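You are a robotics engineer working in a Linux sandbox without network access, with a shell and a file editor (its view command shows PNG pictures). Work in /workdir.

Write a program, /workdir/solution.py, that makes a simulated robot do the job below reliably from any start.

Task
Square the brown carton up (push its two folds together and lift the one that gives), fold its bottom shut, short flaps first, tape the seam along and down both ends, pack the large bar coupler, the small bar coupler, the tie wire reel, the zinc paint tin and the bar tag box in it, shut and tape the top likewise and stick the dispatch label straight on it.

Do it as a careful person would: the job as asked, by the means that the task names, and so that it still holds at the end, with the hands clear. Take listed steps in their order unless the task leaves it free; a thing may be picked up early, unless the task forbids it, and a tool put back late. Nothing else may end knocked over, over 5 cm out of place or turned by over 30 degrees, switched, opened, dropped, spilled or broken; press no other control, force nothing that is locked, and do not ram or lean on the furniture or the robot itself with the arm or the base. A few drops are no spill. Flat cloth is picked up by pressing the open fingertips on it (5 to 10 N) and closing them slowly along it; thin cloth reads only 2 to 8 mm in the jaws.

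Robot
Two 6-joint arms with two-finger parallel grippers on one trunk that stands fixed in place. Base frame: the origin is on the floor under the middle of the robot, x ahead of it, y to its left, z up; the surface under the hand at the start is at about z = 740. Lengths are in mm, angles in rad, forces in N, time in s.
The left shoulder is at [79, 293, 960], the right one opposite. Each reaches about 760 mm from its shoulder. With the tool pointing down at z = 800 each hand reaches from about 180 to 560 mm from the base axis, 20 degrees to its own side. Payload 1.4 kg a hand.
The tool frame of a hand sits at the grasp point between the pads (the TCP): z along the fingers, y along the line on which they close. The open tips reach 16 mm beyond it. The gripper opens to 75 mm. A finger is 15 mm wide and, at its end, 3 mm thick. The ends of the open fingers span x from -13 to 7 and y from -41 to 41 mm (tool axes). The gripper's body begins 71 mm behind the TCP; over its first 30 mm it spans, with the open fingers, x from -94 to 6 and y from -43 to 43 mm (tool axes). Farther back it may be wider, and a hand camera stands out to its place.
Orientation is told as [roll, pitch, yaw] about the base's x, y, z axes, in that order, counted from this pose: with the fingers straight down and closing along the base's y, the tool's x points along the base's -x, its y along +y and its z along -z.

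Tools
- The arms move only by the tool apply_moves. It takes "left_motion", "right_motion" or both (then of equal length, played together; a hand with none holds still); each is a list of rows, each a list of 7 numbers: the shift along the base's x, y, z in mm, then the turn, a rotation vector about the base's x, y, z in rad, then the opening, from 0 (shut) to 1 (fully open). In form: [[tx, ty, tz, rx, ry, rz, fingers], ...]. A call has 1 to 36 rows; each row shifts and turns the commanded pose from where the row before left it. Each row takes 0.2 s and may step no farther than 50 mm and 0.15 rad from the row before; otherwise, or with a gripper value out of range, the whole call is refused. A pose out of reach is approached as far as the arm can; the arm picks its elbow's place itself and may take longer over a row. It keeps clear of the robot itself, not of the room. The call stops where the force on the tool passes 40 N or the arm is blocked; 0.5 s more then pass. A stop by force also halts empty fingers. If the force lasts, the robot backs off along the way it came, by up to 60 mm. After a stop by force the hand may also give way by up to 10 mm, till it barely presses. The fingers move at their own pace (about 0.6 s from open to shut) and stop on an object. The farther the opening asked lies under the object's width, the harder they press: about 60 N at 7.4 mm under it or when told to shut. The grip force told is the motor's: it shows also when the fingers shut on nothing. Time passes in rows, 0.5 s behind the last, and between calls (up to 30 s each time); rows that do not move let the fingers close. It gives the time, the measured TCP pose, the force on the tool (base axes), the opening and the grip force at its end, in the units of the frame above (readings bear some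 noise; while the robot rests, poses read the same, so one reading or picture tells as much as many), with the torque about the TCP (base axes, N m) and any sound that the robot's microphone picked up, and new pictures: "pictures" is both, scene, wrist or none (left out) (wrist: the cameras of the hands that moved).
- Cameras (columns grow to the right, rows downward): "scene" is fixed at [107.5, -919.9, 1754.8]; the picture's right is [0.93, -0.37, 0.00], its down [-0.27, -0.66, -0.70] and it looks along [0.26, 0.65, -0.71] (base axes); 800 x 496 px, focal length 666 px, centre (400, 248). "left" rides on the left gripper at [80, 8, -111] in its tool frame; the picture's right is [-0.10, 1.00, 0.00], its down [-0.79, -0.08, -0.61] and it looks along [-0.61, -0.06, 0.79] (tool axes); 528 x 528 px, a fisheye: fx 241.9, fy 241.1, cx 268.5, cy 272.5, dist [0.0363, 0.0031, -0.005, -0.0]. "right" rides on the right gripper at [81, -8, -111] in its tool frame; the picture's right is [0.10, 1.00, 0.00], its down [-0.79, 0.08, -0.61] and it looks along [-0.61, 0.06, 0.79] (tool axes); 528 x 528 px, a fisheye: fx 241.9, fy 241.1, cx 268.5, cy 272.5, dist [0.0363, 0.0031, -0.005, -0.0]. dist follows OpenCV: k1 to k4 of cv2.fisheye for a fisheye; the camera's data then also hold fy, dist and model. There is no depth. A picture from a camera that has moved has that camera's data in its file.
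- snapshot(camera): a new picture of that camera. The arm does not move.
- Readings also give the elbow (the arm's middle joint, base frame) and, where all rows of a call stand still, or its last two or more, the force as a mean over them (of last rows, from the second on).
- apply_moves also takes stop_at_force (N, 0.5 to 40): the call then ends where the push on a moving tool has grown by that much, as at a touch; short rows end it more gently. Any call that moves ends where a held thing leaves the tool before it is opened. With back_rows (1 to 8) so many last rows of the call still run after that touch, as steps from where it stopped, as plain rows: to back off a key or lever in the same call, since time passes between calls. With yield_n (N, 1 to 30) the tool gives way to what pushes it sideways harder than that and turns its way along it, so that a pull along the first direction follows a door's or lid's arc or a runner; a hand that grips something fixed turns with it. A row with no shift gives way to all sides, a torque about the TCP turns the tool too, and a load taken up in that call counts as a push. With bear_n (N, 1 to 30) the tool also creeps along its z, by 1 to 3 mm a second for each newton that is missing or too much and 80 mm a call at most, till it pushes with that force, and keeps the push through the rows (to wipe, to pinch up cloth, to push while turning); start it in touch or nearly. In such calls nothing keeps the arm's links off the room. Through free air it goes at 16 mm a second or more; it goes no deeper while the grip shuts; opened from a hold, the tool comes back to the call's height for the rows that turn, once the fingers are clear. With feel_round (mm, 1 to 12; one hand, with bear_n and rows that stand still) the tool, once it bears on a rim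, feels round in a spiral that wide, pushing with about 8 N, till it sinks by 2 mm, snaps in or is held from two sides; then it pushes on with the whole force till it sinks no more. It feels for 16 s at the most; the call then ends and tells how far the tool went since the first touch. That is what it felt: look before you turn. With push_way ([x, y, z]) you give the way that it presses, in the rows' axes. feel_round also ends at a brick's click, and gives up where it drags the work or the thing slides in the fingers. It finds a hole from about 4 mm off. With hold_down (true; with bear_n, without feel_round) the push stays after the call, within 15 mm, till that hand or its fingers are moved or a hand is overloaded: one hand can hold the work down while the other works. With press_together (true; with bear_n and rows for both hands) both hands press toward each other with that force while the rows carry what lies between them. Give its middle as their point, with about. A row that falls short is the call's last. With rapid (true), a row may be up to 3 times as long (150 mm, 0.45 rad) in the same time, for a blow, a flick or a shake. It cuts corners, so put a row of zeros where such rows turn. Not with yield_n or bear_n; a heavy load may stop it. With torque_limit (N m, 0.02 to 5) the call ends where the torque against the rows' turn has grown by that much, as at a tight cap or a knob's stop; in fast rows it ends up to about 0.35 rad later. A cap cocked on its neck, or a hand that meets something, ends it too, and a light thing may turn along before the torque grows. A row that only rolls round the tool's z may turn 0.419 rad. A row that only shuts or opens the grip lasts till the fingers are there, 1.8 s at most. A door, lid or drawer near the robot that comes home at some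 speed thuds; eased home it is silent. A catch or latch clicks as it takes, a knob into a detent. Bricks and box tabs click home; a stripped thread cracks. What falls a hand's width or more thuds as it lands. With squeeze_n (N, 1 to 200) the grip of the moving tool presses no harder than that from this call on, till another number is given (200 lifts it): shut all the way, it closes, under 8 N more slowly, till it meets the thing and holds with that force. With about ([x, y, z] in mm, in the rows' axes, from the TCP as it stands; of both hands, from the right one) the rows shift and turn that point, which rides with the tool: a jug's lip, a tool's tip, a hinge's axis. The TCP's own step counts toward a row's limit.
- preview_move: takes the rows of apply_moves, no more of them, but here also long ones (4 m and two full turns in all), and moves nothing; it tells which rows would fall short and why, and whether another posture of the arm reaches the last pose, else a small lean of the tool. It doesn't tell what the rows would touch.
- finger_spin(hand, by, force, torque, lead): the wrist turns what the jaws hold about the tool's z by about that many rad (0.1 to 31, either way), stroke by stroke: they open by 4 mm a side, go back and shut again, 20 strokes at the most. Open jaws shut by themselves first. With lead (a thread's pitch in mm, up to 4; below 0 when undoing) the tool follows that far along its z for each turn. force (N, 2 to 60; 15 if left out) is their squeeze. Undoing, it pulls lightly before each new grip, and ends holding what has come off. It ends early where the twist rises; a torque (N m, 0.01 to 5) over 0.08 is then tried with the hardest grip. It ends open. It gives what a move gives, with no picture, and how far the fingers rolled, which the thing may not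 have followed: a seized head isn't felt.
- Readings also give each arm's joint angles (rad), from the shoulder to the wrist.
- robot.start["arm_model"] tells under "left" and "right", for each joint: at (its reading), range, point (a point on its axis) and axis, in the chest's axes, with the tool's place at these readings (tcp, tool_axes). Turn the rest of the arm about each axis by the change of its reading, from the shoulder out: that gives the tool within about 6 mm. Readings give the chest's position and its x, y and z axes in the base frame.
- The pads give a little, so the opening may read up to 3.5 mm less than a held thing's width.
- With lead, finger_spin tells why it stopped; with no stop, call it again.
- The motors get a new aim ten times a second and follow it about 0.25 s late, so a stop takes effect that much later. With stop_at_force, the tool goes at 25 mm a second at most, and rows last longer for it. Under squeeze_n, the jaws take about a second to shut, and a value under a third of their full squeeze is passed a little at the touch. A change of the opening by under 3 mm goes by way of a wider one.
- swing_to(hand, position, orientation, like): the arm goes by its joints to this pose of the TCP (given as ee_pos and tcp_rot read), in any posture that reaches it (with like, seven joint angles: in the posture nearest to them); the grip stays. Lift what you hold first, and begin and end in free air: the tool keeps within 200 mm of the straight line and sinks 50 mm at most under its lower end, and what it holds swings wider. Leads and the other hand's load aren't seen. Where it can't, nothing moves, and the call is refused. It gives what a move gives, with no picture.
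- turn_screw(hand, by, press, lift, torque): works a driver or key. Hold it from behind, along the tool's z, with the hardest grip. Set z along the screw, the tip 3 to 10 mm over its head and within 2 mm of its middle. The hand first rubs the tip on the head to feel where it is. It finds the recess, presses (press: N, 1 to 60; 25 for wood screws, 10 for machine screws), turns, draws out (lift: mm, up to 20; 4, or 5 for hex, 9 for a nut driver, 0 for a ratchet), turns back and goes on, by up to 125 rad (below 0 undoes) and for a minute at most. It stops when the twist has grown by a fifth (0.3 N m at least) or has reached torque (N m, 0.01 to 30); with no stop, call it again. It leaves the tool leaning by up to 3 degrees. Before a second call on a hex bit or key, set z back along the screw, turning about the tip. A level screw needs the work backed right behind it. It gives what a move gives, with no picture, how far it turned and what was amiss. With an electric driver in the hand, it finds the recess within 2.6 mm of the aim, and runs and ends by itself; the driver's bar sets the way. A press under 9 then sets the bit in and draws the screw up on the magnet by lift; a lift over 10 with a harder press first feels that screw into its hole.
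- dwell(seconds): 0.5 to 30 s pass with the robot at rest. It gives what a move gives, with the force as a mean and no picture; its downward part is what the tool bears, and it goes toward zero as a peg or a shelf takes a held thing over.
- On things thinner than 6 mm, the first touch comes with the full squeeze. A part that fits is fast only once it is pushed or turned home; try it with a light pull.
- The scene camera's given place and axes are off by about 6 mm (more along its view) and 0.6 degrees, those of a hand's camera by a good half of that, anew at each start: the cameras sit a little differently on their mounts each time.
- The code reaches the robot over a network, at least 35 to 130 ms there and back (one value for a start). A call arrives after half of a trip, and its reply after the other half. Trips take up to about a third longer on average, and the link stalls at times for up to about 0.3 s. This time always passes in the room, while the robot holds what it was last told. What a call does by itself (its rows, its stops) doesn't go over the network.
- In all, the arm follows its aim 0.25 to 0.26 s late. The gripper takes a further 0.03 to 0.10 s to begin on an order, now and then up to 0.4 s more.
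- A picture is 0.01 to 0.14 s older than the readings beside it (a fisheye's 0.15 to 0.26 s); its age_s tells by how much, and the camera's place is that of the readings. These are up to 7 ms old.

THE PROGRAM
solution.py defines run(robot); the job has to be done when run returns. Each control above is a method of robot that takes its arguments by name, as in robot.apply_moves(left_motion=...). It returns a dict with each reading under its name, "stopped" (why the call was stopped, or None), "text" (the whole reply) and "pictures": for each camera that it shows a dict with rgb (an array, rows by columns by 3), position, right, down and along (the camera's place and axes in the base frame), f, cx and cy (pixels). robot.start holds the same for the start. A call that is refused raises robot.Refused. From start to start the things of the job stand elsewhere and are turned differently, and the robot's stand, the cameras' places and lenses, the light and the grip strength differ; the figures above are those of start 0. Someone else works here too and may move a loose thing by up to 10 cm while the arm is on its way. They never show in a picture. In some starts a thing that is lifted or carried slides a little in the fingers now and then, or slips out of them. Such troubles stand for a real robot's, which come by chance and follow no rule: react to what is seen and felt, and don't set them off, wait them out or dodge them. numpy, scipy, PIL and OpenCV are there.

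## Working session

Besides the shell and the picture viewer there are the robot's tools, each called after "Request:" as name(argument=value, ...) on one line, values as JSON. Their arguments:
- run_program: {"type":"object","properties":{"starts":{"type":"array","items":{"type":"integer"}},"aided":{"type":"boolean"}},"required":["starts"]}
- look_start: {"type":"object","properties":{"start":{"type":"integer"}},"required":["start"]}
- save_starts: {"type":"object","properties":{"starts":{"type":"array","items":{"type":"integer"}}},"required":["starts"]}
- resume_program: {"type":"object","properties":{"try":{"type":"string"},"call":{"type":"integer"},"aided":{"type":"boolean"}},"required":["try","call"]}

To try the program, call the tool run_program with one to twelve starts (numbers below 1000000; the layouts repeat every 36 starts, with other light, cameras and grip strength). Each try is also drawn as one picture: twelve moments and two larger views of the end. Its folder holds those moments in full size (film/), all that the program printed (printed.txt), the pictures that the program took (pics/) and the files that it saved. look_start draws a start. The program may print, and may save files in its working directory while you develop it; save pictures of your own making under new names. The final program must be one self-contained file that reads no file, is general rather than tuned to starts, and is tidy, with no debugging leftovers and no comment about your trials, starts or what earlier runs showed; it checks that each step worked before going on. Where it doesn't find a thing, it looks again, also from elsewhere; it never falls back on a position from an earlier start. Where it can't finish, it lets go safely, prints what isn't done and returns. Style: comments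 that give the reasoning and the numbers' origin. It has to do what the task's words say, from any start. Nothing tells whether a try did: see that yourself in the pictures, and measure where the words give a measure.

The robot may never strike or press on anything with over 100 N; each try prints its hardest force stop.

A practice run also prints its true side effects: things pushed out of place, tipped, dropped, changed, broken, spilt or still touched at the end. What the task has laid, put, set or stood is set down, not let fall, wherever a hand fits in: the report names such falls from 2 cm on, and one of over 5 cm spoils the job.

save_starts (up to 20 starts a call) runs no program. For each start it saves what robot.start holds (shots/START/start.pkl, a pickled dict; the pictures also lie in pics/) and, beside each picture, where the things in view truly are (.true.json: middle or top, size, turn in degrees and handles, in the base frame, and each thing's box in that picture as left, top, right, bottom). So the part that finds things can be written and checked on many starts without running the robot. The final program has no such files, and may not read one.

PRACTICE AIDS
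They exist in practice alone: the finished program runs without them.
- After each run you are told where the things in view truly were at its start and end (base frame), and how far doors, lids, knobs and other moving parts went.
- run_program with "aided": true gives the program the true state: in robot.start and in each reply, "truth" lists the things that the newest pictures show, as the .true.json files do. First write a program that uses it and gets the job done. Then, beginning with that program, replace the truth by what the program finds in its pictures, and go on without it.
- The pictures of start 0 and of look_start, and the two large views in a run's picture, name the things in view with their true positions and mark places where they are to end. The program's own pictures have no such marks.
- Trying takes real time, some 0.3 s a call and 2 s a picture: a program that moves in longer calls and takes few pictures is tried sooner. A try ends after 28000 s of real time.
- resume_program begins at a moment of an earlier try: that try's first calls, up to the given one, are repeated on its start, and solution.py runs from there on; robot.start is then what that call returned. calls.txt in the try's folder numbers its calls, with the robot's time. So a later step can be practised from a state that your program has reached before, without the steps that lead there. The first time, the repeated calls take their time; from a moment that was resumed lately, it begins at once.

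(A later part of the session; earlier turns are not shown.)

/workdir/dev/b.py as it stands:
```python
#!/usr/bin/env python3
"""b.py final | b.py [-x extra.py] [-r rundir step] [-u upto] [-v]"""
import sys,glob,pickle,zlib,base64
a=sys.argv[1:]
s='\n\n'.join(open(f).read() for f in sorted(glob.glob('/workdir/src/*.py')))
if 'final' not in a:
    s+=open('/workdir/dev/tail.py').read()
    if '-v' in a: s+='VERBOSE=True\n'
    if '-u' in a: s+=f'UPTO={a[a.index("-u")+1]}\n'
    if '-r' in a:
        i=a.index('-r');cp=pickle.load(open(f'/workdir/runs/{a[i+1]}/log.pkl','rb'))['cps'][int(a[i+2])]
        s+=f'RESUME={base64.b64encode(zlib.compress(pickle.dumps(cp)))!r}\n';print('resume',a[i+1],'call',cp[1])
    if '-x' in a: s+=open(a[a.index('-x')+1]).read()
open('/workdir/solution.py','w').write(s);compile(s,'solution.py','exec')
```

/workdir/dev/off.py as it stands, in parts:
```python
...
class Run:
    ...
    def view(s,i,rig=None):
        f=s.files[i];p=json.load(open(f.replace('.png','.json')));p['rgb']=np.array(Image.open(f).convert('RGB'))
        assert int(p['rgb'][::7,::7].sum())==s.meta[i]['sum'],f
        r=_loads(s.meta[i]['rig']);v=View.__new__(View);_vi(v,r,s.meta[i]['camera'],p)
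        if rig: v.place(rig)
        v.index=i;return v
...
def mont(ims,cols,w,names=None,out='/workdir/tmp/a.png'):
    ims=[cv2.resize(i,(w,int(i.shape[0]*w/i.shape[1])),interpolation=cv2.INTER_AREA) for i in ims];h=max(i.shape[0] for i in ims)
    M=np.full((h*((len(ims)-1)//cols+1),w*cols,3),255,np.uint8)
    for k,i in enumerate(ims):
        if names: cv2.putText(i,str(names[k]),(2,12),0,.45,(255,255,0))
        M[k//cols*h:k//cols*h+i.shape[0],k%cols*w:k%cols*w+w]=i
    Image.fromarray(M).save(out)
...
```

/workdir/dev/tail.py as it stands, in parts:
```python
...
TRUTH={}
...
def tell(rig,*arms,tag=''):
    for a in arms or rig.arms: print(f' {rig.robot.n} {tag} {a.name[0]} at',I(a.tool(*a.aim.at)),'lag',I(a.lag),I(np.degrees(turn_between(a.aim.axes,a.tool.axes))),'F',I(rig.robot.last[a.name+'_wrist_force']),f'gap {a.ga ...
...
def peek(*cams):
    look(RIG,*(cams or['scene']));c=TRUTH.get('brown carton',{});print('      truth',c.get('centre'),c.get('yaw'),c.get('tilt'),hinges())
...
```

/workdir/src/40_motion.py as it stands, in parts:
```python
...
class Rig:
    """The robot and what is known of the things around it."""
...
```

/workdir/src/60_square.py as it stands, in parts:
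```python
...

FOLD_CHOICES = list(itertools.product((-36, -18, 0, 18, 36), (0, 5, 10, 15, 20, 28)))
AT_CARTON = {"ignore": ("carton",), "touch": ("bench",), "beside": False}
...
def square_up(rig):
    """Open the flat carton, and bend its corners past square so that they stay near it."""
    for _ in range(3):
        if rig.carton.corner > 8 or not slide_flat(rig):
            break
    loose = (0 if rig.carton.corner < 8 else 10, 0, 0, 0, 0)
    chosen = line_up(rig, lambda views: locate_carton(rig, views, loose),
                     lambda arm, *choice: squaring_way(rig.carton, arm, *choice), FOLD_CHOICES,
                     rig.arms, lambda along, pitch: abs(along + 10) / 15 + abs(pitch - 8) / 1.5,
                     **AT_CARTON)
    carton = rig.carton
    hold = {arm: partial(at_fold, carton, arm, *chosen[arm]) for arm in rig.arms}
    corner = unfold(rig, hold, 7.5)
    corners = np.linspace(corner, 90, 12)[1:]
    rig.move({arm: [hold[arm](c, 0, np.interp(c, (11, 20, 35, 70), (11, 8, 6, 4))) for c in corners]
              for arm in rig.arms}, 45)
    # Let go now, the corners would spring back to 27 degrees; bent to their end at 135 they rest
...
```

Request:
run_program(starts=[0,9,21,16], aided=true)

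```text
start 0: the program ran to its end; ended at 88 s after 53 calls; force stops 0; side effects: none; picture: runs/052_start0/film.png
truly, at the start (base frame, mm): brown carton middle [412.0, -123.0, 742.0], turned -85.0 degrees; large bar coupler middle [316.0, 50.0, 756.0], turned 179.0 degrees; brown carton inside top [367.0, -127.0, 828.0], turned -85.0 degrees; small bar coupler middle [349.0, 333.0, 753.0], turned -74.0 degrees; tie wire reel middle [401.0, 97.0, 755.0], turned 152.0 degrees; zinc paint tin middle [352.0, 212.0, 760.0], turned 169.0 degrees; bar tag box middle [441.0, 320.0, 755.0], turned -104.0 degrees; dispatch label middle [542.0, 159.0, 815.0], turned -112.0 degrees; brown carton left bottom flap middle [319.0, -96.0, 749.0], turned to 0.0 degrees (shut 90.0, open 0.0); brown carton front bottom flap middle [318.0, -131.0, 742.0], turned to 0.0 degrees (shut 90.0, open 0.0); brown carton left wall middle [409.0, -88.0, 749.0], turned to 2.0 degrees (shut 90.0, open 0.0); brown carton left top flap middle [498.0, -81.0, 749.0], turned to 0.0 degrees (shut 90.0, open 0.0); brown carton front top flap middle [505.0, -116.0, 742.0], turned to 0.0 degrees (shut 90.0, open 0.0); label feeder middle [566.0, 149.0, 777.0], turned -112.0 degrees; brown carton back bottom flap middle [332.0, -301.0, 752.0], turned to 0.0 degrees (shut 90.0, open 0.0); brown carton back wall middle [426.0, -293.0, 752.0], turned to 178.0 degrees (shut 90.0, open 0.0)
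truly, at the end (base frame, mm): brown carton middle [420.0, -171.0, 742.0], turned -86.0 degrees; large bar coupler middle [316.0, 50.0, 756.0], turned 179.0 degrees; small bar coupler middle [349.0, 333.0, 753.0], turned -74.0 degrees; tie wire reel middle [401.0, 97.0, 755.0], turned 152.0 degrees; zinc paint tin middle [352.0, 212.0, 760.0], turned 169.0 degrees; bar tag box middle [441.0, 320.0, 755.0], turned -104.0 degrees; dispatch label middle [542.0, 159.0, 815.0], turned -112.0 degrees; brown carton left wall middle [413.0, -70.0, 827.0], turned to 76.4 degrees (shut 90.0, open 0.0); brown carton left bottom flap middle [323.0, -76.0, 827.0], turned to -0.0 degrees (shut 90.0, open 0.0); brown carton right wall middle [429.0, -313.0, 826.0], turned to 76.4 degrees (shut 90.0, open 0.0); brown carton right bottom flap middle [340.0, -319.0, 826.0], turned to -0.0 degrees (shut 90.0, open 0.0); brown carton back wall middle [422.0, -211.0, 911.0], turned to 103.6 degrees (shut 90.0, open 0.0); brown carton back bottom flap middle [329.0, -218.0, 911.0], turned to 0.0 degrees (shut 90.0, open 0.0); brown carton left top flap middle [502.0, -64.0, 827.0], turned to -0.0 degrees (shut 90.0, open 0.0); brown carton right top flap middle [519.0, -307.0, 826.0], turned to -0.0 degrees (shut 90.0, open 0.0); brown carton back top flap middle [516.0, -205.0, 911.0], turned to 0.0 degrees (shut 90.0, open 0.0)
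truly, parts that move: brown carton left bottom flap turns from 90 (shut) to 0 (open) degrees: 0 at the start, 0 to 0 on the way, -0 at the end; brown carton front bottom flap turns from 90 (shut) to 0 (open) degrees: 0 at the start, 0 to 0.5 on the way, 0.5 at the end; brown carton left wall turns from 90 (shut) to 0 (open) degrees: 2 at the start, 2 to 135 on the way, 76.4 at the end; brown carton left top flap turns from 90 (shut) to 0 (open) degrees: 0 at the start, 0 to 0 on the way, -0 at the end; brown carton front top flap turns from 90 (shut) to 0 (open) degrees: 0 at the start, 0 to 0 on the way, 0 at the end; brown carton back bottom flap turns from 90 (shut) to 0 (open) degrees: 0 at the start, 0 to 0 on the way, 0 at the end; brown carton back wall turns from 90 (shut) to 0 (open) degrees: 178 at the start, 45 to 178 on the way, 103.6 at the end; brown carton right bottom flap turns from 90 (shut) to 0 (open) degrees: -0 at the start, -0 to -0 on the way, -0 at the end

start 9: the program ran to its end; ended at 93 s after 61 calls; force stops 0; side effects: none; picture: runs/052_start9/film.png
truly, at the start (base frame, mm): brown carton middle [434.0, -170.0, 742.0], turned -71.0 degrees; large bar coupler middle [399.0, 248.0, 756.0], turned 84.0 degrees; brown carton inside top [392.0, -185.0, 828.0], turned -71.0 degrees; small bar coupler middle [370.0, 178.0, 753.0], turned 69.0 degrees; tie wire reel middle [531.0, 45.0, 755.0], turned 92.0 degrees; zinc paint tin middle [559.0, 254.0, 760.0], turned 179.0 degrees; bar tag box middle [496.0, 137.0, 755.0], turned 43.0 degrees; dispatch label middle [628.0, 122.0, 815.0], turned -78.0 degrees; brown carton left bottom flap middle [338.0, -167.0, 749.0], turned to 0.0 degrees (shut 90.0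, open 0.0); brown carton front bottom flap middle [346.0, -201.0, 742.0], turned to 0.0 degrees (shut 90.0, open 0.0); brown carton left wall middle [423.0, -137.0, 749.0], turned to 2.0 degrees (shut 90.0, open 0.0); brown carton left top flap middle [508.0, -108.0, 749.0], turned to 0.0 degrees (shut 90.0, open 0.0); brown carton front top flap middle [523.0, -139.0, 742.0], turned to 0.0 degrees (shut 90.0, open 0.0); brown carton back bottom flap middle [402.0, -362.0, 752.0], turned to 0.0 degrees (shut 90.0, open 0.0); brown carton back wall middle [490.0, -331.0, 752.0], turned to 178.0 degrees (shut 90.0, open 0.0); brown carton back top flap middle [579.0, -300.0, 752.0], turned to 0.0 degrees (shut 90.0, open 0.0)
truly, at the end (base frame, mm): brown carton middle [446.0, -179.0, 742.0], turned -78.0 degrees; large bar coupler middle [399.0, 248.0, 756.0], turned 84.0 degrees; small bar coupler middle [370.0, 178.0, 753.0], turned 69.0 degrees; tie wire reel middle [531.0, 45.0, 755.0], turned 92.0 degrees; zinc paint tin middle [559.0, 254.0, 760.0], turned 179.0 degrees; bar tag box middle [496.0, 137.0, 755.0], turned 43.0 degrees; dispatch label middle [628.0, 122.0, 815.0], turned -78.0 degrees; brown carton left wall middle [425.0, -79.0, 827.0], turned to 77.1 degrees (shut 90.0, open 0.0); brown carton left bottom flap middle [337.0, -97.0, 827.0], turned to -0.0 degrees (shut 90.0, open 0.0); brown carton right wall middle [476.0, -317.0, 826.0], turned to 77.1 degrees (shut 90.0, open 0.0); brown carton right bottom flap middle [388.0, -336.0, 826.0], turned to -0.0 degrees (shut 90.0, open 0.0); brown carton left top flap middle [513.0, -60.0, 827.0], turned to -0.0 degrees (shut 90.0, open 0.0); brown carton back wall middle [454.0, -216.0, 911.0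], turned to 102.9 degrees (shut 90.0, open 0.0); brown carton back bottom flap middle [362.0, -236.0, 911.0], turned to 0.0 degrees (shut 90.0, open 0.0); brown carton right top flap middle [564.0, -298.0, 826.0], turned to -0.0 degrees (shut 90.0, open 0.0); brown carton back top flap middle [546.0, -196.0, 911.0], turned to 0.0 degrees (shut 90.0, open 0.0)
truly, parts that move: brown carton left bottom flap turns from 90 (shut) to 0 (open) degrees: 0 at the start, 0 to 0 on the way, -0 at the end; brown carton front bottom flap turns from 90 (shut) to 0 (open) degrees: 0 at the start, 0 to 0.3 on the way, 0.2 at the end; brown carton left wall turns from 90 (shut) to 0 (open) degrees: 2 at the start, 2 to 135 on the way, 77.1 at the end; brown carton left top flap turns from 90 (shut) to 0 (open) degrees: 0 at the start, 0 to 0 on the way, -0 at the end; brown carton front top flap turns from 90 (shut) to 0 (open) degrees: 0 at the start, 0 to 0 on the way, 0 at the end; brown carton back bottom flap turns from 90 (shut) to 0 (open) degrees: 0 at the start, 0 to 0 on the way, 0 at the end; brown carton back wall turns from 90 (shut) to 0 (open) degrees: 178 at the start, 45 to 178 on the way, 102.9 at the end; brown carton back top flap turns from 90 (shut) to 0 (open) degrees: 0 at the start, 0 to 0 on the way, 0 at the end

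start 21: the program ran to its end; ended at 87 s after 53 calls; force stops 0; side effects: none; picture: runs/052_start21/film.png
truly, at the start (base frame, mm): brown carton middle [460.0, -145.0, 742.0], turned -90.0 degrees; large bar coupler middle [342.0, 81.0, 756.0], turned -57.0 degrees; brown carton inside top [415.0, -145.0, 828.0], turned -90.0 degrees; small bar coupler middle [526.0, 136.0, 753.0], turned -130.0 degrees; tie wire reel middle [451.0, 119.0, 755.0], turned -91.0 degrees; zinc paint tin middle [421.0, 209.0, 760.0], turned -17.0 degrees; bar tag box middle [527.0, 251.0, 755.0], turned -142.0 degrees; dispatch label middle [605.0, 70.0, 815.0], turned -90.0 degrees; brown carton front bottom flap middle [366.0, -145.0, 742.0], turned to 0.0 degrees (shut 90.0, open 0.0); brown carton left bottom flap middle [370.0, -110.0, 749.0], turned to 0.0 degrees (shut 90.0, open 0.0); brown carton back bottom flap middle [366.0, -315.0, 752.0], turned to 0.0 degrees (shut 90.0, open 0.0); brown carton left wall middle [460.0, -110.0, 749.0], turned to 2.0 degrees (shut 90.0, open 0.0); brown carton back wall middle [460.0, -315.0, 752.0], turned to 178.0 degrees (shut 90.0, open 0.0); brown carton left top flap middle [550.0, -110.0, 749.0], turned to 0.0 degrees (shut 90.0, open 0.0); brown carton front top flap middle [554.0, -145.0, 742.0], turned to 0.0 degrees (shut 90.0, open 0.0); brown carton back top flap middle [554.0, -315.0, 752.0], turned to 0.0 degrees (shut 90.0, open 0.0)
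truly, at the end (base frame, mm): brown carton middle [457.0, -201.0, 742.0], turned -93.0 degrees; large bar coupler middle [342.0, 81.0, 756.0], turned -57.0 degrees; small bar coupler middle [526.0, 136.0, 753.0], turned -130.0 degrees; tie wire reel middle [451.0, 119.0, 755.0], turned -91.0 degrees; zinc paint tin middle [421.0, 209.0, 760.0], turned -17.0 degrees; bar tag box middle [527.0, 251.0, 755.0], turned -142.0 degrees; dispatch label middle [605.0, 70.0, 815.0], turned -90.0 degrees; brown carton left wall middle [462.0, -98.0, 827.0], turned to 77.6 degrees (shut 90.0, open 0.0); brown carton left bottom flap middle [372.0, -94.0, 827.0], turned to -0.0 degrees (shut 90.0, open 0.0); brown carton right wall middle [451.0, -341.0, 826.0], turned to 77.6 degrees (shut 90.0, open 0.0); brown carton right bottom flap middle [361.0, -337.0, 826.0], turned to -0.0 degrees (shut 90.0, open 0.0); brown carton back wall middle [456.0, -238.0, 912.0], turned to 102.4 degrees (shut 90.0, open 0.0); brown carton back bottom flap middle [362.0, -234.0, 911.0], turned to 0.0 degrees (shut 90.0, open 0.0); brown carton left top flap middle [552.0, -102.0, 827.0], turned to -0.0 degrees (shut 90.0, open 0.0); brown carton right top flap middle [541.0, -345.0, 826.0], turned to -0.0 degrees (shut 90.0, open 0.0); brown carton back top flap middle [549.0, -242.0, 912.0], turned to 0.0 degrees (shut 90.0, open 0.0)
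truly, parts that move: brown carton front bottom flap turns from 90 (shut) to 0 (open) degrees: 0 at the start, 0 to 0.4 on the way, 0.3 at the end; brown carton left bottom flap turns from 90 (shut) to 0 (open) degrees: 0 at the start, 0 to 0 on the way, -0 at the end; brown carton back bottom flap turns from 90 (shut) to 0 (open) degrees: 0 at the start, 0 to 0 on the way, 0 at the end; brown carton left wall turns from 90 (shut) to 0 (open) degrees: 2 at the start, 2 to 135 on the way, 77.6 at the end; brown carton back wall turns from 90 (shut) to 0 (open) degrees: 178 at the start, 45 to 178 on the way, 102.4 at the end; brown carton left top flap turns from 90 (shut) to 0 (open) degrees: 0 at the start, 0 to 0 on the way, -0 at the end; brown carton front top flap turns from 90 (shut) to 0 (open) degrees: 0 at the start, 0 to 0 on the way, 0 at the end; brown carton back top flap turns from 90 (shut) to 0 (open) degrees: 0 at the start, 0 to 0 on the way, 0 at the end

start 16: the program ran to its end; ended at 103 s after 62 calls; force stops 0; side effects: wk carton right bottom is still touched; wk carton back bottom is still touched; picture: runs/052_start16/film.png
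truly, at the start (base frame, mm): brown carton middle [510.0, -145.0, 742.0], turned -90.0 degrees; large bar coupler middle [389.0, 222.0, 756.0], turned 117.0 degrees; brown carton inside top [465.0, -145.0, 828.0], turned -90.0 degrees; small bar coupler middle [512.0, 241.0, 753.0], turned 137.0 degrees; tie wire reel middle [694.0, -44.0, 755.0], turned -109.0 degrees; zinc paint tin middle [548.0, 68.0, 760.0], turned -15.0 degrees; bar tag box middle [632.0, 194.0, 755.0], turned 104.0 degrees; dispatch label middle [655.0, 70.0, 815.0], turned -90.0 degrees; brown carton left bottom flap middle [420.0, -110.0, 749.0], turned to 0.0 degrees (shut 90.0, open 0.0); brown carton front bottom flap middle [416.0, -145.0, 742.0], turned to 0.0 degrees (shut 90.0, open 0.0); brown carton left wall middle [510.0, -110.0, 749.0], turned to 2.0 degrees (shut 90.0, open 0.0); brown carton back bottom flap middle [416.0, -315.0, 752.0], turned to 0.0 degrees (shut 90.0, open 0.0); brown carton back wall middle [510.0, -315.0, 752.0], turned to 178.0 degrees (shut 90.0, open 0.0); brown carton left top flap middle [600.0, -110.0, 749.0], turned to 0.0 degrees (shut 90.0, open 0.0); brown carton front top flap middle [604.0, -145.0, 742.0], turned to 0.0 degrees (shut 90.0, open 0.0); brown carton back top flap middle [604.0, -315.0, 752.0], turned to 0.0 degrees (shut 90.0, open 0.0)
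truly, at the end (base frame, mm): brown carton middle [525.0, -228.0, 756.0], turned -89.0 degrees; large bar coupler middle [389.0, 222.0, 756.0], turned 117.0 degrees; small bar coupler middle [512.0, 241.0, 753.0], turned 137.0 degrees; tie wire reel middle [694.0, -44.0, 755.0], turned -109.0 degrees; zinc paint tin middle [548.0, 68.0, 760.0], turned -15.0 degrees; bar tag box middle [632.0, 194.0, 755.0], turned 104.0 degrees; dispatch label middle [655.0, 70.0, 815.0], turned -90.0 degrees; brown carton right bottom flap middle [438.0, -359.0, 856.0], turned to -3.0 degrees (shut 90.0, open 0.0); brown carton right wall middle [528.0, -356.0, 856.0], turned to 78.8 degrees (shut 90.0, open 0.0); brown carton back bottom flap middle [433.0, -243.0, 930.0], turned to -0.7 degrees (shut 90.0, open 0.0); brown carton back wall middle [527.0, -241.0, 929.0], turned to 101.2 degrees (shut 90.0, open 0.0); brown carton right top flap middle [618.0, -354.0, 854.0], turned to -0.0 degrees (shut 90.0, open 0.0); brown carton left bottom flap middle [434.0, -116.0, 830.0], turned to 1.4 degrees (shut 90.0, open 0.0); brown carton back top flap middle [621.0, -239.0, 928.0], turned to 0.0 degrees (shut 90.0, open 0.0); brown carton left wall middle [524.0, -113.0, 829.0], turned to 78.8 degrees (shut 90.0, open 0.0); brown carton front bottom flap middle [431.0, -229.0, 757.0], turned to 0.6 degrees (shut 90.0, open 0.0)
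truly, parts that move: brown carton left bottom flap turns from 90 (shut) to 0 (open) degrees: 0 at the start, 0 to 1.4 on the way, 1.4 at the end; brown carton front bottom flap turns from 90 (shut) to 0 (open) degrees: 0 at the start, 0 to 0.7 on the way, 0.6 at the end; brown carton left wall turns from 90 (shut) to 0 (open) degrees: 2 at the start, 2 to 135 on the way, 78.8 at the end; brown carton back bottom flap turns from 90 (shut) to 0 (open) degrees: 0 at the start, -0.7 to 0 on the way, -0.7 at the end; brown carton back wall turns from 90 (shut) to 0 (open) degrees: 178 at the start, 45 to 178 on the way, 101.2 at the end; brown carton left top flap turns from 90 (shut) to 0 (open) degrees: 0 at the start, 0 to 0 on the way, 0 at the end; brown carton front top flap turns from 90 (shut) to 0 (open) degrees: 0 at the start, 0 to 0.4 on the way, 0.4 at the end; brown carton back top flap turns from 90 (shut) to 0 (open) degrees: 0 at the start, 0 to 0 on the way, 0 at the end
```

```bash
cd /workdir; cat runs/052_start0/out.txt; for i in 9 21 16; do grep -v "^ [0-9]\|search" runs/052_start$i/out.txt; done
```

```text
== 0 survey call 0 t 0.0 pics 0 cpu 1 wall 0
  search tape gun 0.46 0.86 552 [-5.1  0.6 -2.5]
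  search label feeder 0.39 0.59 424 [7.3 4.3 3.6]
  search bar tag box 0.60 0.90 208 [2.2 6.2 2.4]
  search tie wire reel 0.41 1.00 145 [ 0.1  0.9 -1.3]
  search zinc paint tin 0.52 0.88 153 [ 0.5  2.3 -2.6]
  search small bar coupler 0.67 0.97 150 [-2.2 -0.6  3.9]
  search large bar coupler 0.61 0.83 190 [ 2.1  2.9 -1.5]
== 1 square call 35 t 41.6 pics 25 cpu 13 wall 123
  match 0.92 0.92 267 [ 419.3 -207.5    4.8    2.    -0.    -0.     0.    -0. ] [-0.2  2.6 -0.3 -0. ]
 39 unfold l at 382,5,749 lag -1,-1,1 -0,0,0 F 0,1,0 gap 0.0
 39 unfold r at 399,-422,749 lag -2,1,1 0,-0,0 F -1,0,0 gap 0.0
 40 unfold l at 381,6,740 lag -3,1,-2 1,0,0 F -0,1,4 gap 0.0
 40 unfold r at 399,-423,740 lag -2,-1,-2 -0,0,0 F 0,-2,4 gap 0.0
 41 unfold l at 382,4,741 lag -1,1,1 0,0,0 F -1,0,0 gap 0.0
 41 unfold r at 398,-421,747 lag -3,2,-1 -0,0,0 F -1,0,-0 gap 0.0
 42 unfold l at 382,3,740 lag -2,3,-0 1,0,0 F -1,3,3 gap 0.0
 42 unfold r at 399,-420,747 lag -2,0,-1 -0,0,0 F 0,0,-0 gap 0.0
 43 unfold l at 382,3,740 lag -2,5,-0 1,0,0 F -0,2,3 gap 0.0
 43 unfold r at 398,-416,748 lag -3,1,-1 -0,0,0 F 1,-1,-0 gap 0.0
 44 unfold l at 382,-1,740 lag -2,4,0 1,1,0 F -2,6,6 gap 0.0
 44 unfold r at 398,-410,749 lag -2,2,0 0,0,0 F 0,-3,-0 gap 0.0
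 45 unfold l at 382,-2,740 lag -3,4,-0 1,1,-0 F -2,8,6 gap 0.0
 45 unfold r at 399,-409,750 lag -1,3,2 0,0,0 F -0,-6,-1 gap 0.0
 46 unfold l at 382,-2,740 lag -3,4,-0 1,1,-0 F -1,9,6 gap 0.0
 46 unfold r at 398,-408,773 lag -3,4,-0 1,1,0 F 0,-6,-0 gap 0.0
 47 square_up l at 389,-8,743 lag 4,-2,3 -0,-1,-0 F -0,2,-1 gap 0.0
 47 square_up r at 380,-236,913 lag -6,6,-0 1,1,0 F 0,-1,1 gap 0.0
 49 square_up r at 382,-249,908 lag -4,-7,-6 -2,1,-0 F 0,-1,1 gap 0.0
 49 square_up l at 387,-18,753 lag 3,-12,9 -2,-1,-1 F -1,1,1 gap 0.0
 50 square_up l at 383,7,774 lag -0,0,-1 -0,0,-0 F 0,-0,-0 gap 0.0
 50 square_up r at 392,-338,940 lag -2,-1,0 -0,-0,-0 F -2,1,-0 gap 0.0
  match 0.95 0.94 286 [ 421.9 -191.7    3.6   76.5   -0.     0.    -0.    -0. ] [-2.2 -0.2  0.8  1.3]
== 2 END call 53 t 87.5 pics 30 cpu 15 wall 216
== 0 survey call 0 t 0.0 pics 0 cpu 1 wall 0
== 1 square call 35 t 38.0 pics 25 cpu 12 wall 113
  match 0.96 0.99 194 [ 463.1 -248.5   19.3    2.     0.     0.    -0.    -0. ] [-2.3 -1.7 -0.1 -0. ]
  match 0.97 0.94 218 [ 457.4 -222.6   12.4    2.     0.    -0.    -0.     0. ] [ 3.1 -0.9  1.2 -0. ]
  match 0.95 0.94 229 [ 454.9 -222.3   12.2    2.     0.    -0.    -0.     0. ] [-1.1  0.7  0.1  0. ]
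  match 0.96 0.96 318 [ 453.4 -193.6   12.5   77.3   -0.    -0.     0.     0. ] [-3.7  0.5  0.1  0. ]
== 2 END call 61 t 93.0 pics 34 cpu 16 wall 234
== 0 survey call 0 t 0.0 pics 0 cpu 1 wall 0
== 1 square call 35 t 43.8 pics 25 cpu 12 wall 120
  match 0.94 1.00 269 [ 455.5 -224.8   -0.2    2.     0.    -0.     0.    -0. ] [-2.1  0.5  0.5 -0. ]
  match 0.95 0.96 343 [ 452.3 -215.4   -2.9   77.6   -0.     0.    -0.    -0. ] [-3.8  0.1  1.7 -1.5]
== 2 END call 53 t 86.3 pics 30 cpu 14 wall 213
== 0 survey call 0 t 0.0 pics 0 cpu 1 wall 0
== 1 square call 35 t 41.7 pics 25 cpu 13 wall 124
  match 0.94 0.92 240 [ 515.  -227.7    0.1    2.    -0.     0.    -0.    -0. ] [-1.8  1.7  0.4  0. ]
  match 0.92 0.59 385 [ 533.7 -239.6    1.3   82.9   -0.     0.    -0.     0. ] [-2.4 -5.  -1.1  1.1]
  match 0.92 0.65 260 [ 533.5 -239.5    1.1   82.6   -0.     0.     0.     0. ] [-2.4  2.4 -2.   0.9]
  match 0.91 0.63 302 [ 534.4 -239.5    1.    82.7    0.    -0.     0.    -0. ] [-4.5 -0.4 -0.9 -1. ]
  match 0.93 0.71 274 [ 533.7 -239.8    1.2   82.8    0.     0.    -0.     0. ] [-4.3 -0.3 -0.  -3.3]
== 2 END call 62 t 102.5 pics 36 cpu 18 wall 265
```

```bash
cd /workdir; grep "^ 4[5-9]\|^ 5" runs/052_start16/out.txt; grep "^ 4[6-9]\|^ 5" runs/052_start21/out.txt; ls runs/052_start16/film runs/052_start16/pics | tr '\n' ' ' | cut -c1-400; cat > dev/pic.py <<'E'
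# pic.py run first last cols width : logged views with the carton model as known just after
exec(open('/workdir/dev/off.py').read())
r=Run(sys.argv[1]);n=len(r.meta);sel=eval(sys.argv[2]);ims=[];names=[]
for i in sel:
    i%=n;v=r.view(i);ims.append(v.rgb.copy());names.append(f"{i} c{r.meta[i]['call']}")
mont(ims,int(sys.argv[3]),int(sys.argv[4]),names)
E
python3 dev/pic.py 052_start16 "range(-9,-3)" 3 500
```

```text
 45 unfold l at 475,-19,741 lag -3,4,1 1,1,0 F -2,9,6 gap 0.0
 45 unfold r at 479,-425,751 lag -1,5,1 1,-0,0 F 0,-7,1 gap 0.0
 46 unfold l at 475,-20,741 lag -3,4,1 1,1,0 F 0,8,4 gap 0.0
 46 unfold r at 479,-424,774 lag -0,6,-1 1,0,0 F -1,-7,-0 gap 0.0
 47 square_up l at 482,-31,747 lag 4,-7,7 -1,-1,-1 F -0,2,-1 gap 0.0
 47 square_up r at 473,-249,912 lag -6,10,-1 2,2,1 F 1,-2,1 gap 0.0
 49 square_up r at 475,-267,903 lag -4,-7,-10 -2,2,-1 F 0,0,0 gap 0.0
 49 square_up l at 476,-36,751 lag -3,-12,7 -2,-0,-1 F -1,1,1 gap 0.0
 50 square_up l at 477,-10,771 lag -2,2,-4 -0,0,-0 F -0,0,-0 gap 0.0
 50 square_up r at 478,-358,937 lag -1,-3,-3 -0,1,-0 F -1,2,-1 gap 0.0
 46 unfold l at 438,-18,740 lag -0,3,1 1,1,0 F -2,8,5 gap 0.0
 46 unfold r at 416,-423,772 lag -3,4,-2 0,1,0 F -0,-6,-1 gap 0.0
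 47 square_up l at 441,-25,744 lag 2,-4,4 -1,-0,-0 F 0,1,-3 gap 0.0
 47 square_up r at 415,-247,915 lag -5,10,1 2,1,0 F -0,-1,1 gap 0.0
 49 square_up r at 416,-264,907 lag -4,-7,-6 -3,1,-1 F 1,-0,1 gap 0.0
 49 square_up l at 438,-34,751 lag -0,-13,7 -2,-1,-1 F -1,1,0 gap 0.0
 50 square_up l at 439,-8,773 lag 1,1,-2 -0,0,0 F -0,0,0 gap 0.0
 50 square_up r at 418,-353,939 lag -1,-1,-1 -0,0,-0 F 0,1,-0 gap 0.0
runs/052_start16/film: 00_0s.png 01_8s.png 02_20s.png 03_27s.png 04_42s.png 05_54s.png 06_65s.png 07_83s.png 08_93s.png 09_93s.png 10_99s.png 11_103s.png  runs/052_start16/pics: 000_left.json 000_left.png 000_right.json 000_right.png 000_scene.json 000_scene.png 001_scene.json 001_scene.png 002_left.json 002_left.png 003_right.json 003_right.png 005_left.json 005_left.png 006_right.json 006_right.
```

View /workdir/tmp/a.png

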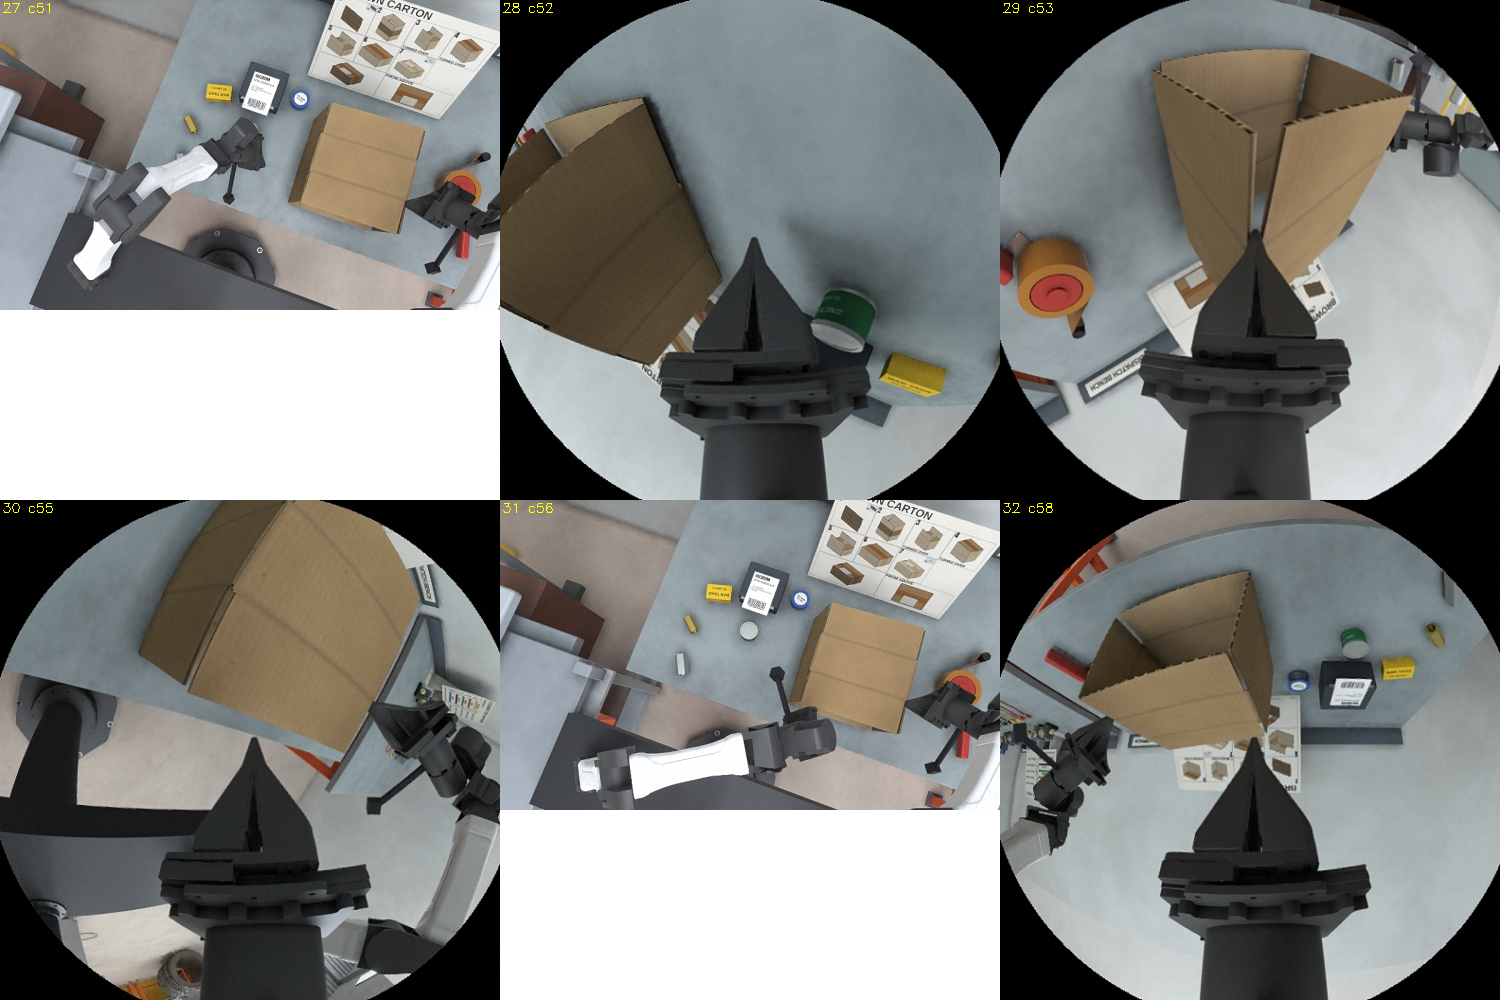

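```bash
cd /workdir; sed -i 's/itertools.product((-36, -18, 0, 18, 36), (0, 5/itertools.product((-24, -12, 0, 12, 24), (0, 5/; s|abs(along + 10) / 15|abs(along) / 6|' src/60_square.py
cat > tmp/x.py <<'E'
_m3=Rig.move
def _m4(s,ways,*a,**k):
    if sys._getframe(1).f_code.co_name!='square_up': return _m3(s,ways,*a,**k)
    n=max(map(len,ways.values()));st=4 if n>12 else 1 if n<5 else 99
    for i in range(0,n,st):
        _m3(s,{h:(w[i:i+st] or w[-1:]) for h,w in ways.items()},*a,**k);tell(s);peek('right');print('     ',[TRUTH[k]['pivot'] for k in('right wall','back wall') if k in TRUTH])
Rig.move=_m4
E
python3 dev/b.py -r 052_start21 1 -x tmp/x.py
```

```text
resume 052_start21 call 35
```

Request:
resume_program(try="052_start21", call=35, aided=true)

```text
start 21: the program ran to its end; ended at 82 s after 32 calls; force stops 0; side effects: none; picture: runs/053_start21/film.png
truly, at the start (base frame, mm): brown carton middle [460.0, -145.0, 742.0], turned -90.0 degrees; large bar coupler middle [342.0, 81.0, 756.0], turned -57.0 degrees; brown carton inside top [415.0, -145.0, 828.0], turned -90.0 degrees; small bar coupler middle [526.0, 136.0, 753.0], turned -130.0 degrees; tie wire reel middle [451.0, 119.0, 755.0], turned -91.0 degrees; zinc paint tin middle [421.0, 209.0, 760.0], turned -17.0 degrees; bar tag box middle [527.0, 251.0, 755.0], turned -142.0 degrees; dispatch label middle [605.0, 70.0, 815.0], turned -90.0 degrees; brown carton front bottom flap middle [366.0, -145.0, 742.0], turned to 0.0 degrees (shut 90.0, open 0.0); brown carton left bottom flap middle [370.0, -110.0, 749.0], turned to 0.0 degrees (shut 90.0, open 0.0); brown carton back bottom flap middle [366.0, -315.0, 752.0], turned to 0.0 degrees (shut 90.0, open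 0.0); brown carton left wall middle [460.0, -110.0, 749.0], turned to 2.0 degrees (shut 90.0, open 0.0); brown carton back wall middle [460.0, -315.0, 752.0], turned to 178.0 degrees (shut 90.0, open 0.0); brown carton left top flap middle [550.0, -110.0, 749.0], turned to 0.0 degrees (shut 90.0, open 0.0); brown carton front top flap middle [554.0, -145.0, 742.0], turned to 0.0 degrees (shut 90.0, open 0.0); brown carton back top flap middle [554.0, -315.0, 752.0], turned to 0.0 degrees (shut 90.0, open 0.0)
truly, at the end (base frame, mm): brown carton middle [464.0, -210.0, 742.0], turned -96.0 degrees; large bar coupler middle [342.0, 81.0, 756.0], turned -57.0 degrees; small bar coupler middle [526.0, 136.0, 753.0], turned -130.0 degrees; tie wire reel middle [451.0, 119.0, 755.0], turned -91.0 degrees; zinc paint tin middle [421.0, 209.0, 760.0], turned -17.0 degrees; bar tag box middle [527.0, 251.0, 755.0], turned -142.0 degrees; dispatch label middle [605.0, 70.0, 815.0], turned -90.0 degrees; brown carton left wall middle [475.0, -102.0, 828.0], turned to 80.4 degrees (shut 90.0, open 0.0); brown carton left bottom flap middle [386.0, -93.0, 828.0], turned to -0.0 degrees (shut 90.0, open 0.0); brown carton right wall middle [449.0, -345.0, 827.0], turned to 80.4 degrees (shut 90.0, open 0.0); brown carton back wall middle [461.0, -238.0, 913.0], turned to 99.6 degrees (shut 90.0, open 0.0); brown carton right bottom flap middle [360.0, -335.0, 827.0], turned to -0.0 degrees (shut 90.0, open 0.0); brown carton back bottom flap middle [368.0, -227.0, 913.0], turned to 0.0 degrees (shut 90.0, open 0.0); brown carton left top flap middle [565.0, -112.0, 828.0], turned to -0.0 degrees (shut 90.0, open 0.0); brown carton right top flap middle [539.0, -354.0, 827.0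], turned to -0.0 degrees (shut 90.0, open 0.0); brown carton back top flap middle [554.0, -248.0, 913.0], turned to -0.0 degrees (shut 90.0, open 0.0)
truly, parts that move: brown carton front bottom flap turns from 90 (shut) to 0 (open) degrees: 0 at the start, 0 to 0.4 on the way, 0.4 at the end; brown carton left bottom flap turns from 90 (shut) to 0 (open) degrees: 0 at the start, 0 to 0 on the way, -0 at the end; brown carton back bottom flap turns from 90 (shut) to 0 (open) degrees: 0 at the start, 0 to 0 on the way, 0 at the end; brown carton left wall turns from 90 (shut) to 0 (open) degrees: 2 at the start, 2 to 135 on the way, 80.4 at the end; brown carton back wall turns from 90 (shut) to 0 (open) degrees: 178 at the start, 45 to 178 on the way, 99.6 at the end; brown carton left top flap turns from 90 (shut) to 0 (open) degrees: 0 at the start, 0 to 0 on the way, -0 at the end; brown carton front top flap turns from 90 (shut) to 0 (open) degrees: 0 at the start, 0 to 0 on the way, 0 at the end; brown carton back top flap turns from 90 (shut) to 0 (open) degrees: 0 at the start, 0 to 0 on the way, -0 at the end
```

```bash
cd /workdir; cat runs/053_start21/out.txt | cut -c1-170; python3 dev/pic.py 053_start21 "range(2,11)" 5 400
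```

```text
== 1 square call 35 t 44.0 pics 0 cpu 1 wall 0
  match 0.95 0.97 210 [ 455.6 -224.6    0.     2.    -0.     0.     0.     0. ] [-1.5 -0.7 -0.1 -0. ]
 47  l at 459,-28,744 lag 4,-7,4 -1,-1,-0 F 1,1,-1 gap 0.0
 47  r at 426,-245,915 lag -6,12,1 2,1,1 F 2,-2,3 gap 0.0
      truth [462.0, -152.0, 746.0] -92.0 2 bbf=0 fbf=0 lbf=0 rbf=-0 btf=0? ftf=0? ltf=-0 rtf=-0? bw=80 lw=100 rw=100
      [[457.0, -272.0, 743.0], [458.0, -249.0, 912.0]]
 49  l at 454,-36,805 lag -2,-7,3 -1,-0,-1 F -1,1,-1 gap 0.0
 49  r at 427,-250,913 lag -5,7,-0 1,1,0 F -0,1,5 gap 0.0
      truth [460.0, -157.0, 775.0] -91.0 16 bbf=0 fbf=0 lbf=0 rbf=-0 btf=0? ftf=0? ltf=-0 rtf=-0 bw=66 lw=114 rw=114
      [[457.0, -273.0, 743.0], [458.0, -250.0, 912.0]]
 51  l at 456,-67,879 lag 0,-3,1 -0,-0,-0 F -2,2,-1 gap 0.0
 51  r at 427,-255,908 lag -5,1,-5 -1,1,-0 F -0,-0,3 gap 0.0
      truth [465.0, -197.0, 792.0] -97.0 25 bbf=0 fbf=0? lbf=-0 rbf=-0 btf=0? ftf=0? ltf=-0 rtf=-0 bw=49 lw=131 rw=131
      [[453.0, -305.0, 743.0], [458.0, -258.0, 906.0]]
 53  l at 466,-85,905 lag 11,6,-5 1,-0,2 F 1,2,0 gap 0.0
 53  r at 428,-262,910 lag -3,-6,-4 -2,1,-1 F -0,-2,2 gap 0.0
      truth [471.0, -207.0, 804.0] -100.0 31 bbf=0 fbf=0 lbf=-0 rbf=-0 btf=0? ftf=0? ltf=-0 rtf=-0 bw=45 lw=135 rw=135
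      [[453.0, -309.0, 743.0], [459.0, -269.0, 908.0]]
 55  l at 455,-43,827 lag -1,-8,5 -1,-0,-1 F 1,-1,1 gap 0.0
 55  r at 428,-265,907 lag -4,-8,-6 -3,1,-1 F -0,-1,1 gap 0.0
      truth [464.0, -210.0, 742.0] -96.0 0 bbf=0 fbf=0 lbf=-0 rbf=-0 btf=0? ftf=0? ltf=-0 rtf=-0 bw=70 lw=110 rw=110
      [[451.0, -329.0, 743.0], [457.0, -271.0, 903.0]]
 57  l at 457,-35,753 lag 2,-14,9 -2,-1,-1 F 2,-2,0 gap 0.0
 57  r at 428,-265,907 lag -4,-8,-7 -3,1,-1 F -0,-1,2 gap 0.0
      truth [464.0, -210.0, 742.0] -96.0 0 bbf=0 fbf=0? lbf=-0 rbf=-0 btf=0? ftf=0? ltf=-0 rtf=-0 bw=70 lw=110 rw=110
      [[451.0, -329.0, 743.0], [457.0, -271.0, 903.0]]
 59  l at 455,-7,772 lag -1,1,-3 -0,0,0 F 1,-2,-1 gap 0.0
 59  r at 432,-291,912 lag 0,2,2 1,-0,-0 F -2,0,1 gap 0.0
      truth [464.0, -210.0, 742.0] -96.0 0 bbf=0 fbf=0? lbf=-0 rbf=-0 btf=0? ftf=0? ltf=-0 rtf=-0 bw=78 lw=102 rw=102
      [[451.0, -329.0, 743.0], [455.0, -294.0, 910.0]]
 61  l at 454,-7,772 lag -1,1,-3 0,1,0 F 1,-1,-1 gap 0.0
 61  r at 432,-322,930 lag 0,-0,1 0,-0,-0 F 0,1,-1 gap 0.0
      truth [464.0, -210.0, 742.0] -96.0 0 bbf=0 fbf=0? lbf=-0 rbf=-0 btf=-0 ftf=0? ltf=-0 rtf=-0 bw=98 lw=82 rw=82
      [[451.0, -329.0, 743.0], [448.0, -353.0, 912.0]]
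 63  l at 454,-7,772 lag -1,1,-3 0,1,0 F 0,0,-0 gap 0.0
 63  r at 431,-353,939 lag -0,-0,-1 0,-0,0 F -2,1,0 gap 0.0
      truth [464.0, -210.0, 742.0] -96.0 0 bbf=0 fbf=0? lbf=-0 rbf=-0 btf=-0 ftf=0? ltf=-0 rtf=-0 bw=100 lw=80 rw=80
      [[451.0, -329.0, 743.0], [448.0, -357.0, 911.0]]
  match 0.96 0.98 369 [ 458.6 -220.1   -6.4   80.7   -0.     0.    -0.    -0. ] [-3.4 -0.9  0.8  2.1]
== 2 END call 67 t 82.0 pics 14 cpu 3 wall 104
```

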